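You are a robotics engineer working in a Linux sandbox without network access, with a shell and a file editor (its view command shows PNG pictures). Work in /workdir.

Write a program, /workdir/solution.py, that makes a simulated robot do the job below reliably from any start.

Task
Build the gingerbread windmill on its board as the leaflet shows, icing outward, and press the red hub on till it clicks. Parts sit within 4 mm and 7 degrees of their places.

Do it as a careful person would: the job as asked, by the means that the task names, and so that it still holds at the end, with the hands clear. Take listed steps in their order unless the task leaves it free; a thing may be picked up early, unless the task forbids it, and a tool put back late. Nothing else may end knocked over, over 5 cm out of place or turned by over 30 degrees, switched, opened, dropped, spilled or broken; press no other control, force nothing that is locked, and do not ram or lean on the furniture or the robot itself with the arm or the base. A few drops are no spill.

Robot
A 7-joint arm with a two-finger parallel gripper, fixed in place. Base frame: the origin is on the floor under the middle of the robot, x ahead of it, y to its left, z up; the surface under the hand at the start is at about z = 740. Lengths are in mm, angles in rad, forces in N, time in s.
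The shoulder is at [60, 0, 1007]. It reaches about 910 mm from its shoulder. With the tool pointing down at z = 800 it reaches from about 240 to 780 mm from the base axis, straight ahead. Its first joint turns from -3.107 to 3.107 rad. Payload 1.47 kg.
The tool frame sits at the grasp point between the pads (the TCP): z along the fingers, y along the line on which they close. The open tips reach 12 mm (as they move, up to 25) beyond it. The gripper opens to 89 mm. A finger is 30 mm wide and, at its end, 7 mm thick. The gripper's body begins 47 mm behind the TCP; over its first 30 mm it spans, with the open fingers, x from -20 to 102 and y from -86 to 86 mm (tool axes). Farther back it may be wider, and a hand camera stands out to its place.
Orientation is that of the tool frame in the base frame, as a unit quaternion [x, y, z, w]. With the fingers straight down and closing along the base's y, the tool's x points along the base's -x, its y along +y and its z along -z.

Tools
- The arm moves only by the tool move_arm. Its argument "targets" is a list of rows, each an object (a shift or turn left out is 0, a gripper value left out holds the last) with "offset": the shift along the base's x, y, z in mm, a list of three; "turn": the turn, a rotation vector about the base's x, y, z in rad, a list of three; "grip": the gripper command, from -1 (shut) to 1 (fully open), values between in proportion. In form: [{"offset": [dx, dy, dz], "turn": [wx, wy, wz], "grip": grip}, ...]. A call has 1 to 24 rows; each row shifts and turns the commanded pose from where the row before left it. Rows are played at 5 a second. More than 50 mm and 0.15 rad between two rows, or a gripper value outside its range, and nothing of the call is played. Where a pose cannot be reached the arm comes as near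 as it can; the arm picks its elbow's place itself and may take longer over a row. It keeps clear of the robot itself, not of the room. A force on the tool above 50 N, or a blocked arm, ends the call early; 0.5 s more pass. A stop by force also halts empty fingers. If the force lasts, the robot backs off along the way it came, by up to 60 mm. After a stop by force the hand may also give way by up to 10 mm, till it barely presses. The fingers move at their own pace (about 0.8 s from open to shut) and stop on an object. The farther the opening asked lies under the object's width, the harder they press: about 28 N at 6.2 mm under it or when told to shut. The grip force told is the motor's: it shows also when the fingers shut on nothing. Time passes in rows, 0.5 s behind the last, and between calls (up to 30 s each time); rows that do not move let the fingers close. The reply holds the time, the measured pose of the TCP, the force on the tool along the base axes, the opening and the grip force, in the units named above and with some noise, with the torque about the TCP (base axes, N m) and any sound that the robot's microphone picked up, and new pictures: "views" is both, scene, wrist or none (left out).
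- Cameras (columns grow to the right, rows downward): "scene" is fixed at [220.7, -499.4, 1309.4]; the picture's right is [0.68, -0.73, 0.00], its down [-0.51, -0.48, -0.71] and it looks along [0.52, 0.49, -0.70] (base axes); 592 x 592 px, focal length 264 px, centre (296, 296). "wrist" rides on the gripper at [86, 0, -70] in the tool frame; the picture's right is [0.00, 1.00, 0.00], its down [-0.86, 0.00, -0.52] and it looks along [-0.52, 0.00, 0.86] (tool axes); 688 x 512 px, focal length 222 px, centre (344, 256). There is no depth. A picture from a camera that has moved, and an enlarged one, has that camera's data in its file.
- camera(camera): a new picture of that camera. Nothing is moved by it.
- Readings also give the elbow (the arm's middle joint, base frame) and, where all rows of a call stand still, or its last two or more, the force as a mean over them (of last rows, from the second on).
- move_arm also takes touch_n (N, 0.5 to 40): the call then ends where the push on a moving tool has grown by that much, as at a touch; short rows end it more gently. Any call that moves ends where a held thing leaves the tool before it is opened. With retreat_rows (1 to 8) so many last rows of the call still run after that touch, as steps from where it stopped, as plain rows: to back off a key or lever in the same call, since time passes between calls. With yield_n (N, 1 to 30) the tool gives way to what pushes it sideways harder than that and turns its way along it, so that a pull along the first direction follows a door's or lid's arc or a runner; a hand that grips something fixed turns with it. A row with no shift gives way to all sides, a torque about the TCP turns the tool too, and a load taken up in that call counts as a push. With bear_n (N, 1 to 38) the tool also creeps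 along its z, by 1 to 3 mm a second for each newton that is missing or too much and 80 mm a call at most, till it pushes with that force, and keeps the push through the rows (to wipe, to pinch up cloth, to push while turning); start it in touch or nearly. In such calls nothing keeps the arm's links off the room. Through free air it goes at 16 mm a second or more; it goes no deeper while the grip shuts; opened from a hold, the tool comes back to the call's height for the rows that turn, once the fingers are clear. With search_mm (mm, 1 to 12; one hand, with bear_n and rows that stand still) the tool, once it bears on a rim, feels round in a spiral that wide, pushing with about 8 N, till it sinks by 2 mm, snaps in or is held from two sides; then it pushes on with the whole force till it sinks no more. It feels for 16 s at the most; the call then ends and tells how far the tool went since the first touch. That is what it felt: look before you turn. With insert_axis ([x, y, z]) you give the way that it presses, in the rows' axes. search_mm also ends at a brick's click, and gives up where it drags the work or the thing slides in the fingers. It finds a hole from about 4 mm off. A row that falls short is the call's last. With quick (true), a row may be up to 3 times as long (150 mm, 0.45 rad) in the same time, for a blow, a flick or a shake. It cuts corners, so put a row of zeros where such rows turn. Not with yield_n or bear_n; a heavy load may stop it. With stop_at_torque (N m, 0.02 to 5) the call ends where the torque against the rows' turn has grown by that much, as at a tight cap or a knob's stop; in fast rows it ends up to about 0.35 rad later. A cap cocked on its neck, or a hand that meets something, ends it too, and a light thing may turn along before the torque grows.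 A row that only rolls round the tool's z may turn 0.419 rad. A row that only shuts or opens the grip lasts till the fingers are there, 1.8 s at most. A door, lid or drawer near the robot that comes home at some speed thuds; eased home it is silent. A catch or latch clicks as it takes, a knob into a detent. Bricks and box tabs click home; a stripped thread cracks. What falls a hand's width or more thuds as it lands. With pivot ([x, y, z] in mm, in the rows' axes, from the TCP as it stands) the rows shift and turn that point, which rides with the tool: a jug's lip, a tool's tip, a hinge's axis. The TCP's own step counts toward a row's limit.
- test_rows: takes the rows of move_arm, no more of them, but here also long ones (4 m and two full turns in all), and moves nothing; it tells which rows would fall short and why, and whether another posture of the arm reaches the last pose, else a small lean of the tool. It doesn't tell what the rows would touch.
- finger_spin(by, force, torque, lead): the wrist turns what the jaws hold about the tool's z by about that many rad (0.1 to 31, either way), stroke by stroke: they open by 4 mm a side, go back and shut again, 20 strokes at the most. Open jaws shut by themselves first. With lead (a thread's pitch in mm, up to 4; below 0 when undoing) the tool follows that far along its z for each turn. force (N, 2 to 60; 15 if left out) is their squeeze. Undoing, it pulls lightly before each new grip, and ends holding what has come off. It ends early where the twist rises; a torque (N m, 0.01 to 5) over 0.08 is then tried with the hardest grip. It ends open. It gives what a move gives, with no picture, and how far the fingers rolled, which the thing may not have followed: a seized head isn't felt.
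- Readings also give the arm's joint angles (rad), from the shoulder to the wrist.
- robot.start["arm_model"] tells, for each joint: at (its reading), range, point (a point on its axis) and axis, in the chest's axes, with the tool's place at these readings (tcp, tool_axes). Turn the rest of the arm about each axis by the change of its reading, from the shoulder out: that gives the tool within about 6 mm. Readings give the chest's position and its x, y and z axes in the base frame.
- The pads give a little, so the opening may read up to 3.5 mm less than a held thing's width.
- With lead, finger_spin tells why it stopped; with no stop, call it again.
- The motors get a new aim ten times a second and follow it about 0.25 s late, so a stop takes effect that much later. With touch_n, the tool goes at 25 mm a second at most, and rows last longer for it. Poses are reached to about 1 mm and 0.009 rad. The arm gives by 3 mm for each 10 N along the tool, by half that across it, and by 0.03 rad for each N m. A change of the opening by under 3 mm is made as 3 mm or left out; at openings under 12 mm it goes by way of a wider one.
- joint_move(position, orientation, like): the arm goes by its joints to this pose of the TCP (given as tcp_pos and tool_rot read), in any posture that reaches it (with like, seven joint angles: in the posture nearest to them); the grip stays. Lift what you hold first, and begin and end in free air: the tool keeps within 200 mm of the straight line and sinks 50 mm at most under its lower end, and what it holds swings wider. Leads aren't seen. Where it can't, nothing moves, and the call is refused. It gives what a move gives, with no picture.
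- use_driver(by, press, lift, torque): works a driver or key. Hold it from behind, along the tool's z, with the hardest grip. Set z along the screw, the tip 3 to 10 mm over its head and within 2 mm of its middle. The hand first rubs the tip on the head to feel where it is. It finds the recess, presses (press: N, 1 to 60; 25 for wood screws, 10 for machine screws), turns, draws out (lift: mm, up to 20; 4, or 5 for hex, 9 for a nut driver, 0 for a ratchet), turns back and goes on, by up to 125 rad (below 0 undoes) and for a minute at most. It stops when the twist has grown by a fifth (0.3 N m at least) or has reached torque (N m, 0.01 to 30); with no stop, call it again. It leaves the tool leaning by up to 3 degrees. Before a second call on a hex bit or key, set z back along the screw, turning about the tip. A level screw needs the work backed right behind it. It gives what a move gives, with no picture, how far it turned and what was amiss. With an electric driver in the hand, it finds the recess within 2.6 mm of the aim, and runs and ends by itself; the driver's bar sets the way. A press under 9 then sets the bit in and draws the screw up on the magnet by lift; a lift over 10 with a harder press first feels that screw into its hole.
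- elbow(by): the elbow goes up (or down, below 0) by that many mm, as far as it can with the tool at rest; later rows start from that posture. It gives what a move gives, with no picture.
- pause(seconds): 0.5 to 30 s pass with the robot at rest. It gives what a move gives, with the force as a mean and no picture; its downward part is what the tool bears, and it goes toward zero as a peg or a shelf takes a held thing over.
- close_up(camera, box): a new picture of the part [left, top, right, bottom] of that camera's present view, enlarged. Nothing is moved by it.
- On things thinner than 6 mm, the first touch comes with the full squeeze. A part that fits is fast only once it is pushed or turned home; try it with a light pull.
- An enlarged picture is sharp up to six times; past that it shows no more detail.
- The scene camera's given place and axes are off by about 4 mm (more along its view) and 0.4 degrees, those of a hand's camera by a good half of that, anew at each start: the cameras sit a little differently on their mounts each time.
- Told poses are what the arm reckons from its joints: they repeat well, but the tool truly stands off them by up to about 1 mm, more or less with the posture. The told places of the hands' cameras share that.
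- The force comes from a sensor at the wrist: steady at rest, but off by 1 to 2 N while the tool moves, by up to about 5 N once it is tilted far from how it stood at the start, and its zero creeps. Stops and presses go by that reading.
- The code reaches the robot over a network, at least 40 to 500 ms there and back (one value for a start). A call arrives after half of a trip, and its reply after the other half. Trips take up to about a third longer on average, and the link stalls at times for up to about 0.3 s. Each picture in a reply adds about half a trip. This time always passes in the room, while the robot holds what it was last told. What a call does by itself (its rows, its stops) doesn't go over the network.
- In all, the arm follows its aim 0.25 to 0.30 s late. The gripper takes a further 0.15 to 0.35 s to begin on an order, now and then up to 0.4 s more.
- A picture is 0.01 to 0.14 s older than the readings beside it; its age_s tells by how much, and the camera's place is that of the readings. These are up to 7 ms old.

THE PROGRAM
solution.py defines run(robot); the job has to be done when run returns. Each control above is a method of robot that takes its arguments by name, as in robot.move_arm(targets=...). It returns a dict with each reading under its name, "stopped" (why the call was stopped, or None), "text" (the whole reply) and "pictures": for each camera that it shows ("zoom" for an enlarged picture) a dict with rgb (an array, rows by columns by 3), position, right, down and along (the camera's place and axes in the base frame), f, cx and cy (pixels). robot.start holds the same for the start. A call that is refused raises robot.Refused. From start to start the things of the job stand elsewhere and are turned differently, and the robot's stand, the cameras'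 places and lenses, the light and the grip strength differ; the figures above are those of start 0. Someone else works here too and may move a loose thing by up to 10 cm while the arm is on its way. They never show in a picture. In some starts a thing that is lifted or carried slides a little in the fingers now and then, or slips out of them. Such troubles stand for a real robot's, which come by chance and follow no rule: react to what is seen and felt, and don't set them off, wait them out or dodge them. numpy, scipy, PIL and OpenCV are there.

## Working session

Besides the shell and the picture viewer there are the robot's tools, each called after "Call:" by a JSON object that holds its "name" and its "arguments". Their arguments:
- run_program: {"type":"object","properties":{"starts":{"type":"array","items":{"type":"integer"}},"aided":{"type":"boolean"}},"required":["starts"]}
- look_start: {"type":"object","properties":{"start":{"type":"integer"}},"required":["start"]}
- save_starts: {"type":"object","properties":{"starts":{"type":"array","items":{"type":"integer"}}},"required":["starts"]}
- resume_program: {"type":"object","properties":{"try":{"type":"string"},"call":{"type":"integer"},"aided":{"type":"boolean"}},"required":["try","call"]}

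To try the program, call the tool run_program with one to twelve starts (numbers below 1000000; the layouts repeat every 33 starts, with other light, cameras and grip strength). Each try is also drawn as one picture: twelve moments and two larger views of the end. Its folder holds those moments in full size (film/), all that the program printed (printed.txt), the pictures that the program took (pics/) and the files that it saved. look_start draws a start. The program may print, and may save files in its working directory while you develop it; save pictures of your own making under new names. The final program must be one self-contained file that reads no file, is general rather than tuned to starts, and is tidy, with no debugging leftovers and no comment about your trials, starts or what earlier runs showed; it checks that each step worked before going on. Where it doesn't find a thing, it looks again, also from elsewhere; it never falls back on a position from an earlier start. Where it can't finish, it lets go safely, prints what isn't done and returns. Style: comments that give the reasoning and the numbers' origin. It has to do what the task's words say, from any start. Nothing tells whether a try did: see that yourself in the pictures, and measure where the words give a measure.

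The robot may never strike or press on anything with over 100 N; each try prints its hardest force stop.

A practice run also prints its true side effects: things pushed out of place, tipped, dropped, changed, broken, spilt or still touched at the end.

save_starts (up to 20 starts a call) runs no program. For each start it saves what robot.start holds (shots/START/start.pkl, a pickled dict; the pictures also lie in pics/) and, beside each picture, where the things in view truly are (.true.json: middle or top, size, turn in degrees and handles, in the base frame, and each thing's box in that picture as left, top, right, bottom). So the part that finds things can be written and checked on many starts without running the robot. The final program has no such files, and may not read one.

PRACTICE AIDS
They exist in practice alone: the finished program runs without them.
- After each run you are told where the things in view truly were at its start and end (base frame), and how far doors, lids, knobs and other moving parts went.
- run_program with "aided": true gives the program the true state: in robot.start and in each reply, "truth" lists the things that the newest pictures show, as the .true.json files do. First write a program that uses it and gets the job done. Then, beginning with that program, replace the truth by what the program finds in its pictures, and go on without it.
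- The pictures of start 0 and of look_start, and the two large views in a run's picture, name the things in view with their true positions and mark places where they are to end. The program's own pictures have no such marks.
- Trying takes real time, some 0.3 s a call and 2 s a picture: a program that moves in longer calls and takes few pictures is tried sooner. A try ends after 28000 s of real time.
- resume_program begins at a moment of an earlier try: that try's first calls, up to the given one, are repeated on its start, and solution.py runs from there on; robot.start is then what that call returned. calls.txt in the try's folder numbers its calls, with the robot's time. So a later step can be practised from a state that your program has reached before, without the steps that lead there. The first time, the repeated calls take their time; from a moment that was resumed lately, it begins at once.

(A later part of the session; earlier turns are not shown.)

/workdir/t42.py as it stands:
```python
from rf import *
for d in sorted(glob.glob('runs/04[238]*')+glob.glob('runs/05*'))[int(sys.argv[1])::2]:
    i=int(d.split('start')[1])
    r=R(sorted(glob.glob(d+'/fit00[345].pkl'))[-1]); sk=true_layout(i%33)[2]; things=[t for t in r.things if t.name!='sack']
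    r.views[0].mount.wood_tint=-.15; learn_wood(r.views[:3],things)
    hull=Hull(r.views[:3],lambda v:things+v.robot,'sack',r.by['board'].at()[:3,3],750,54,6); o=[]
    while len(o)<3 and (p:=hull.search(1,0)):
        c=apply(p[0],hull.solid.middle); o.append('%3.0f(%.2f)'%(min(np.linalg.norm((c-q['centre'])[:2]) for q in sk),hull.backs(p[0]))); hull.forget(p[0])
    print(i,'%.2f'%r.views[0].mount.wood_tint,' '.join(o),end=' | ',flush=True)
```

```bash
cd /workdir && export OMP_NUM_THREADS=1 && sed -i '1s/.*/from rf import *\nimport sys/' t42.py && (python3 t42.py 0 > /tmp/a.txt 2>&1 & python3 t42.py 1 > /tmp/b.txt 2>&1; wait; cat /tmp/a.txt /tmp/b.txt); echo; awk '/== sail at call 221/,/== sail at call 427/' runs/050_start43/printed.txt | grep -v "^  fit[0-9]* #[0-9]* hold" | cut -c1-220 | head -60
```

```text
47 -0.19   1(1.07)   3(0.66) | 49 -0.17   3(1.43) | 52 -0.14   4(1.53)   3(1.33) | 56 -0.14   4(1.39)   4(0.59) | 59 -0.16   6(0.66)   5(0.47) | 43 -0.16   1(1.10)   6(0.78) | 62 -0.18   9(1.07)   4(0.86) | 64 -0.18   2(1.54)   4(0.64) | 43 -0.16   1(1.22)   7(0.56) | 63 -0.16   2(1.85) 146(0.70)  75(0.47) | 78 -0.14   3(0.35)   2(0.31) | 48 -0.14   1(1.52)   5(1.03) | 51 -0.14   5(1.40)   1(1.20) | 54 -0.15  12(0.61)   1(0.61) | 57 -0.17   7(0.78)   5(0.70) | 61 -0.16   2(2.09)   4(0.83) | 50 -0.18   8(1.20)   6(0.49) | 63 -0.17   2(1.81)   6(0.44) 153(0.16) | 65 -0.17   4(0.64)   5(0.50) | 62 -0.18  12(1.19)   5(0.85) | 77 -0.18   9(1.31)   5(0.93) 208(0.18) | 87 -0.15   9(0.69)   7(0.63) | 
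== sail at call 221 t 454
 take sail w7 g 0.34 at [-36.39   0.    57.37] depth 34 cost 0.01 tilt 15 q [ 0.58  0.44 -0.05  1.7  -0.22  1.16 -0.88]
  fit110 #226 tray[-0.2 -1.2 0.0 -0.0 0.0 0.1] | sup tray 0.67/1277 c0.97 sail 0.86/465 c0.78 0.3s
  fit111 #229 tray[-0.4 -0.6 -0.2 -0.2 -0.0 -0.1] | sup tray 0.56/1054 c0.97 sail 0.91/393 c0.85 0.3s
 put sail cost 0.08 tilt 105 q [-0.79  0.59 -0.02  2.26  0.9   2.04  0.23]
  fit112 #239 board[0.7 -0.4 -0.3 0.0 -0.0 0.2] | sup board 0.00/0 c0.00 gable 0.00/0 c0.00 0.1s
   #240 move_arm F [-4.5 -0.8  3.2] open 6.8 None
   #241 pause F [-3.9 -0.3  3. ] open 6.8 None
  fit116 #243 gable[-0.1 0.7 -0.3 -1.1 -0.2 -0.3]; hold[-4.2 0.1 -1.0 -0.2 -1.8 0.0] | sup sail 0.87/1957 c0.81 board 0.91/1760 c0.98 0.6s
Trying again: the sail may have slid in the fingers
 PRESENT
  fit119 #248 gable[-0.1 -0.1 -0.1 1.0 0.2 -0.0]; hold[0.1 0.1 0.4 -0.1 -0.1 -0.1] | sup sail 0.87/2226 c0.83 board 0.82/2058 c0.97 0.5s
  fit124 #252 board[1.7 -2.5 0.4 0.0 -0.0 0.4] | sup board 0.00/0 c0.00 gable 0.00/0 c0.00 0.1s
   #253 move_arm F [-8.7 -0.7  5.7] open 6.8 None
   #254 pause F [-7.6 -0.2  5.7] open 6.8 None
   #257 move_arm F [-15.3   0.2   9.7] open 7.2 None
   #258 move_arm F [-7.9 -0.8  4.6] open 6.8 stopped in row 3: TOUCH
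   #259 move_arm F [-5.8 -0.8  4.3] open 6.8 stopped in row 3: TOUCH
   left 32.7 open 6.8
   #260 move_arm F [-6.3  0.3  5.3] open 6.8 None
 PRESENT
  fit135 #265 gable[0.2 0.1 0.1 1.0 0.4 0.1]; hold[0.0 -0.0 0.2 0.3 -0.4 -0.3] | sup sail 0.88/2215 c0.82 board 0.83/2079 c0.97 0.6s
  fit140 #269 board[0.6 -0.9 0.6 0.0 -0.0 0.2] | sup board 0.00/0 c0.00 gable 0.00/0 c0.00 0.1s
   #270 move_arm F [-4.1 -0.7  5.3] open 6.4 None
   #271 pause F [-3.9 -0.4  5.2] open 6.4 None
   #274 move_arm F [-10.5  -0.2   6.8] open 6.8 None
   #275 move_arm F [-5.9 -0.8  6.4] open 6.4 stopped in row 3: TOUCH
   #276 move_arm F [-4.9 -0.5  5.8] open 6.4 stopped in row 2: TOUCH
   left 30.9 open 6.4
   #277 move_arm F [-4.7  0.1  6.8] open 6.4 None
 PRESENT
  fit156 #286 board[-0.6 -0.4 -0.3 -0.0 -0.0 0.1] | sup board 0.65/1139 c0.94 gable 0.84/329 c0.91 0.3s
   #291 move_arm F [-4.6  0.4  3.1] open 6.4 None
   #292 move_arm F [-2.  -0.4  1.6] open 6.4 stopped in row 2: TOUCH
   #293 move_arm F [-1.7  0.4  2. ] open 6.4 stopped in row 2: TOUCH
   left 28.8 open 6.4
 PRESENT
  fit166 #303 tray[-0.3 -0.6 0.6 -0.0 0.0 0.2] | sup tray 0.75/850 c0.97 roof 0.99/171 c0.96 0.2s
  fit167 #303 scene[-0.3 -1.3 2.1 -0.0 0.1 -0.1]; hold[0.1 -0.1 -0.5 -0.2 -0.0 0.0] | sup sail 0.87/2173 c0.80 tray 0.60/2173 c0.91 0.5s
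  fit170 #307 scene[-1.0 -0.5 0.6 -0.0 0.0 -0.0]; hold[0.3 0.0 -0.4 0.0 -0.0 -0.1] | sup sail 0.90/2059 c0.80 tray 0.54/2069 c0.92 0.5s
   left 0.1 open 6.4
  fit173 #316 sail[-1.5 -0.0 -0.3 -0.1 -0.2 -0.2] | sup sail 0.91/2426 c0.81 tray 0.49/2240 c0.93 0.6s
  fit174 #316 sail[-1.5 -0.1 -0.3 -0.1 -0.2 -0.2] | sup sail 0.91/2427 c0.81 0.3s
  fit175 #316 sail[-0.0 -0.0 0.0 -0.0 0.0 -0.0] | sup sail 0.91/2426 c0.81 0.2s
== sail at call 317 t 616
 take sail w7 g 0.34 at [-36.39   0.    57.37] depth 34 cost 0.01 tilt 15 q [ 0.59  0.44 -0.04  1.69 -0.21  1.16 -0.88]
  fit176 #322 tray[-0.1 -0.5 0.6 -0.0 0.0 0.0] | sup tray 0.68/1284 c0.98 sail 0.89/473 c0.79 0.3s
  fit177 #325 tray[-0.2 -0.2 0.4 -0.2 -0.1 -0.1] | sup tray 0.56/1068 c0.97 sail 0.89/352 c0.81 0.3s
 put sail cost 0.08 tilt 105 q [-0.78  0.59 -0.02  2.27  0.9   2.03  0.22]
  fit178 #335 board[1.7 0.3 0.0 -0.0 0.0 0.7] | sup board 0.00/0 c0.00 gable 0.00/0 c0.00 0.1s
  fit179 #335 board[1.0 -0.3 -0.1 -0.2 -0.1 -0.0]; scene[0.7 1.2 -1.5 0.0 -0.0 0.1]; gable[0.5 -1.7 -0.1 -1.0 -0.2 0.1]; hold[-0.5 -0.1 0.5 -0.1 0.6 0.1] | sup sail 0.90/1918 c0.83 board 0.83/1589 c0.98 0.6s
   #336 move_arm F [-2.7 -0.4  1.9] open 6.4 None
   #337 pause F [-2.4 -0.4  2. ] open 6.4 None
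  fit182 #339 gable[-0.0 -0.5 0.0 -1.3 -0.1 0.1]; hold[-0.2 -0.0 -0.1 -0.1 0.0 0.0] | sup sail 0.88/1937 c0.84 board 0.88/1831 c0.99 0.7s
   #340 move_arm F [-3.7 -0.5  1.9] open 6.4 None
   #343 move_arm F [-2.7 -0.8  1.7] open 6.4 stopped in row 5: TOUCH
   #344 move_arm F [-3.  -0.8  1.4] open 6.4 stopped in row 3: TOUCH
   #345 move_arm F [-3.3 -0.7  1.7] open 6.4 stopped in row 3: TOUCH
   left 7.6 open 6.4
 PRESENT
```

```bash
cd /workdir && ls runs/050_start43/fit12[4-9].jpg runs/050_start43/fit13[0-4].jpg; grep -n "#25[2-6]" runs/050_start43/printed.txt | cut -c1-200 | head -8; python3 - <<'E'
from PIL import Image
import glob
a=[Image.open('/workdir/runs/050_start43/fit%d.jpg'%n) for n in (116,128) if glob.glob('/workdir/runs/050_start43/fit%d.jpg'%n)]
m=Image.new('RGB',(1280,592*len(a)))
for k,i in enumerate(a): m.paste(i,(0,592*k))
m.save('/tmp/m.png')
E
```

```text
runs/050_start43/fit124.jpg
runs/050_start43/fit125.jpg
runs/050_start43/fit126.jpg
runs/050_start43/fit127.jpg
runs/050_start43/fit128.jpg
runs/050_start43/fit129.jpg
runs/050_start43/fit130.jpg
runs/050_start43/fit131.jpg
runs/050_start43/fit132.jpg
runs/050_start43/fit133.jpg
runs/050_start43/fit134.jpg
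154:  fit124 #252 board[1.7 -2.5 0.4 0.0 -0.0 0.4] | sup board 0.00/0 c0.00 gable 0.00/0 c0.00 0.1s
155:  fit125 #252 hold[-0.2 -0.1 -0.1 0.2 0.1 0.1] | sup sail 0.90/1956 c0.83 board 0.84/1549 c0.97 0.5s
156:  fit126 #252 hold[-0.2 -0.1 -0.1 0.2 0.1 0.1] | sup sail 0.90/1956 c0.83 0.2s
157:  fit127 #252 hold[0.0 -0.0 -0.0 0.0 -0.0 0.0] | sup sail 0.90/1956 c0.83 0.2s
158:  fit128 #252 hold[-4.4 0.1 -0.2 -0.1 -1.5 0.0] | sup sail 0.90/1956 c0.83 0.2s
159:  fit129 #252 hold[-0.0 0.0 0.0 -0.0 0.0 -0.0] | sup sail 0.90/1956 c0.83 0.2s
160:   #253 move_arm F [-8.7 -0.7  5.7] open 6.8 None
161:   #254 pause F [-7.6 -0.2  5.7] open 6.8 None
```

View /tmp/m.png

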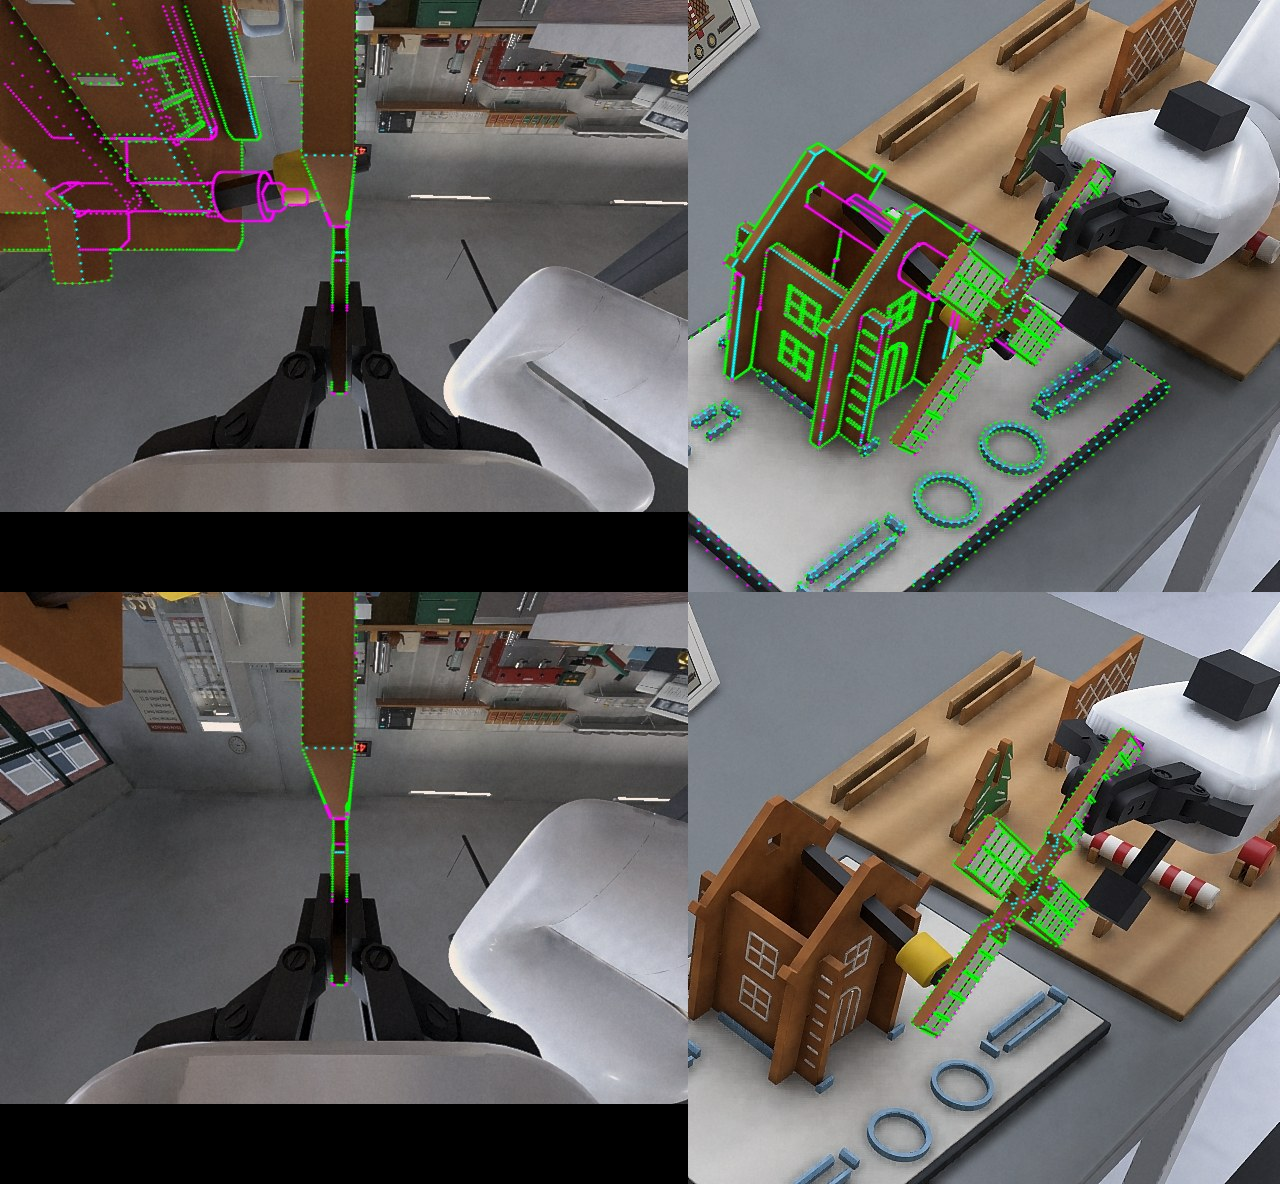

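```bash
cd /workdir && awk '/== axle at call/,/== sail at call 221/' runs/050_start43/printed.txt | cut -c1-220 | head -22; grep -n "fit11[2-8] " runs/050_start43/printed.txt | cut -c1-200; python3 - <<'E'
from PIL import Image
import glob
a=[Image.open('/workdir/runs/050_start43/fit%d.jpg'%n) for n in (107,113)]
m=Image.new('RGB',(1280,592*len(a)))
for k,i in enumerate(a): m.paste(i,(0,592*k))
m.resize((960,888)).save('/tmp/m.png')
E
```

```text
== axle at call 186 t 386
 take axle w24 g 1.10 at [ -0.   -21.31  20.38] depth 20 cost 0.26 tilt 11 q [-0.62 -0.09 -0.01  2.75 -0.2   0.65 -0.48]
  fit98 #191 tray[-0.2 -1.3 -2.2 -0.0 0.0 0.3] | sup tray 0.69/1043 c0.97 roof 0.00/0 c0.00 0.4s
  fit99 #194 tray[-0.2 -0.9 -1.1 0.1 0.1 0.3] | sup tray 0.68/653 c0.85 roof 0.00/0 c0.00 0.3s
 put axle cost 0.32 tilt 20 q [ 0.09 -0.18  0.    2.42  0.06  1.25  0.12]
  fit100 #203 board[-0.6 0.4 0.1 -0.0 0.0 -0.1] | sup board 0.97/1301 c0.99 gable 0.00/0 c0.00 0.1s
  fit101 #203 scene[-1.2 -0.1 -0.2 0.0 0.0 0.1]; hold[0.0 0.0 -0.2 -0.1 -0.1 -0.2] | sup axle 0.87/376 c0.94 board 0.85/3524 c0.99 0.5s
  fit102 #203 hold[0.0 0.1 -0.2 -0.1 -0.1 -0.2] | sup axle 0.87/376 c0.94 0.2s
  fit103 #203 hold[-0.0 0.0 0.0 -0.0 0.0 -0.0] | sup axle 0.86/375 c0.94 0.2s
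  fit104 #207 hold[-0.1 0.0 0.1 -0.0 -0.0 -0.0] | sup axle 0.86/352 c0.93 board 0.91/3371 c0.99 0.6s
  fit105 #207 hold[-0.1 0.0 0.1 -0.0 -0.0 -0.0] | sup axle 0.86/351 c0.93 0.2s
  fit106 #207 hold[-0.0 0.0 -0.0 -0.0 -0.0 -0.0] | sup axle 0.86/352 c0.93 0.2s
   left -0.3 open 23.7
  fit107 #220 axle[-0.5 -1.3 -0.7 0.2 0.2 0.2] | sup axle 0.79/319 c0.88 board 0.82/3385 c0.99 0.7s
  fit108 #220 axle[-0.5 -1.4 -0.6 0.2 0.8 0.2] | sup axle 0.79/320 c0.88 0.2s
  fit109 #220 axle[-0.0 -0.0 0.0 -0.0 0.2 -0.0] | sup axle 0.80/320 c0.88 0.2s
== sail at call 221 t 454
== axle at call 770 t 1417
 take axle w24 g 1.10 at [ -0.   -21.31  20.38] depth 20 cost 1.59 tilt 10 q [ 0.09 -0.4   0.    2.65  0.07  1.05  0.12]
  fit429 #774 board[-0.7 0.4 -0.1 0.0 0.0 -0.1] | sup board 0.75/2962 c0.96 gable 0.96/245 c0.91 0.4s
  fit430 #777 axle[-0.2 -0.4 -0.3 0.1 0.1 0.0] | sup axle 0.87/181 c0.97 0.1s
 put axle cost 0.44 tilt 20 q [ 0.09 -0.18  0.    2.43  0.05  1.24  0.11]
138:  fit112 #239 board[0.7 -0.4 -0.3 0.0 -0.0 0.2] | sup board 0.00/0 c0.00 gable 0.00/0 c0.00 0.1s
139:  fit113 #239 hold[-0.0 0.0 0.5 -0.1 0.4 0.0] | sup sail 0.89/1947 c0.83 board 0.84/1548 c0.97 0.5s
140:  fit114 #239 hold[-0.1 0.0 0.6 -0.1 0.4 0.0] | sup sail 0.89/1944 c0.83 0.2s
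141:  fit115 #239 hold[-0.0 0.0 0.0 -0.0 0.0 -0.0] | sup sail 0.89/1944 c0.83 0.2s
144:  fit116 #243 gable[-0.1 0.7 -0.3 -1.1 -0.2 -0.3]; hold[-4.2 0.1 -1.0 -0.2 -1.8 0.0] | sup sail 0.87/1957 c0.81 board 0.91/1760 c0.98 0.6s
145:  fit117 #243 hold[-4.3 0.1 -0.9 -0.2 -1.8 0.0] | sup sail 0.87/1954 c0.82 0.2s
146:  fit118 #243 hold[-0.0 0.0 0.0 -0.0 0.0 -0.0] | sup sail 0.87/1954 c0.82 0.2s
```

View /tmp/m.png

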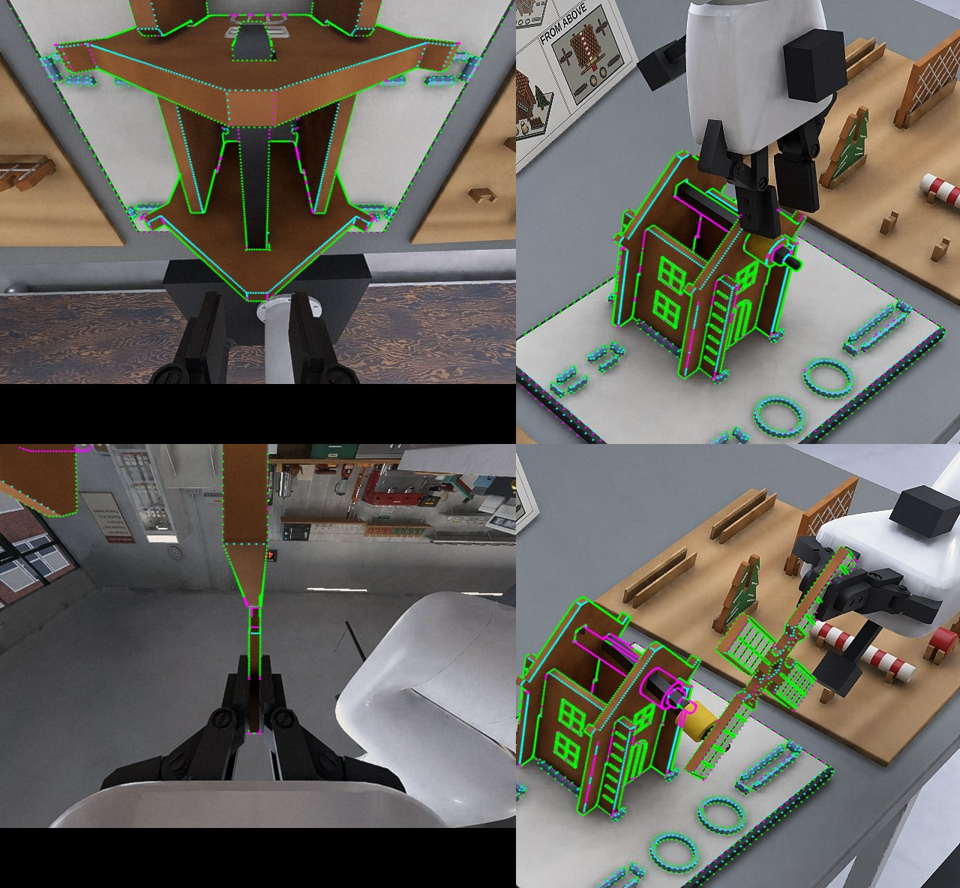

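```bash
cd /workdir && ls && wc -l src/*.py
```

```text
a.txt
b.txt
cal0.pkl
cov.sh
cov1.py
cov2.py
cov3.py
dev2.py
devh.py
diag.txt
drops.pkl
e1.py
e2.py
ed.py
fake.py
leaflets.pkl
lib.py
m.png
m2.png
mk.py
mk2.py
mont.py
o_034_start11_27.jpg
o_035_start20_23.jpg
o_035_start9_26.jpg
off.py
old
phys.py
pics
rf.py
runs
s1.py
s2.py
s3.py
s4.py
s5.py
s6.py
s7.py
s7_.py
s8.py
s9.py
sackpix.pkl
shots
sm.py
solution.py
src
src_v10
src_v4
src_v6
src_v8
src_v9
st.py
start0
t1.py
t10.py
t11.py
t12.py
t13.py
t14.py
t15.py
t16.py
t17.py
t18.py
t19.py
t2.py
t20.py
t21.py
t22.py
t23.py
t24.py
t25.py
t26.py
t27.py
t28.py
t29.py
t3.py
t30.py
t31.py
t32.py
t33.py
t34.py
t35.py
t36.py
t37.py
t38.py
t39.py
t4.py
t40.py
t41.py
t42.py
t43.py
t44.py
t45.py
t46.py
t47.py
t48.py
t49.py
t5.py
t50.py
t6.py
t7.py
t8.py
t9.py
t9a.txt
tints.pkl
tl.py
v
vis.py
    85 src/a_math.py
    97 src/b_solid.py
    20 src/c_tint.py
   300 src/d_vision.py
   193 src/e_kit.py
   174 src/f_arm.py
   301 src/g_rig.py
   226 src/h_find.py
   248 src/i_grasp.py
   281 src/j_survey.py
    85 src/k_seats.py
   660 src/l_job.py
    16 src/m_run.py
  2686 total
```

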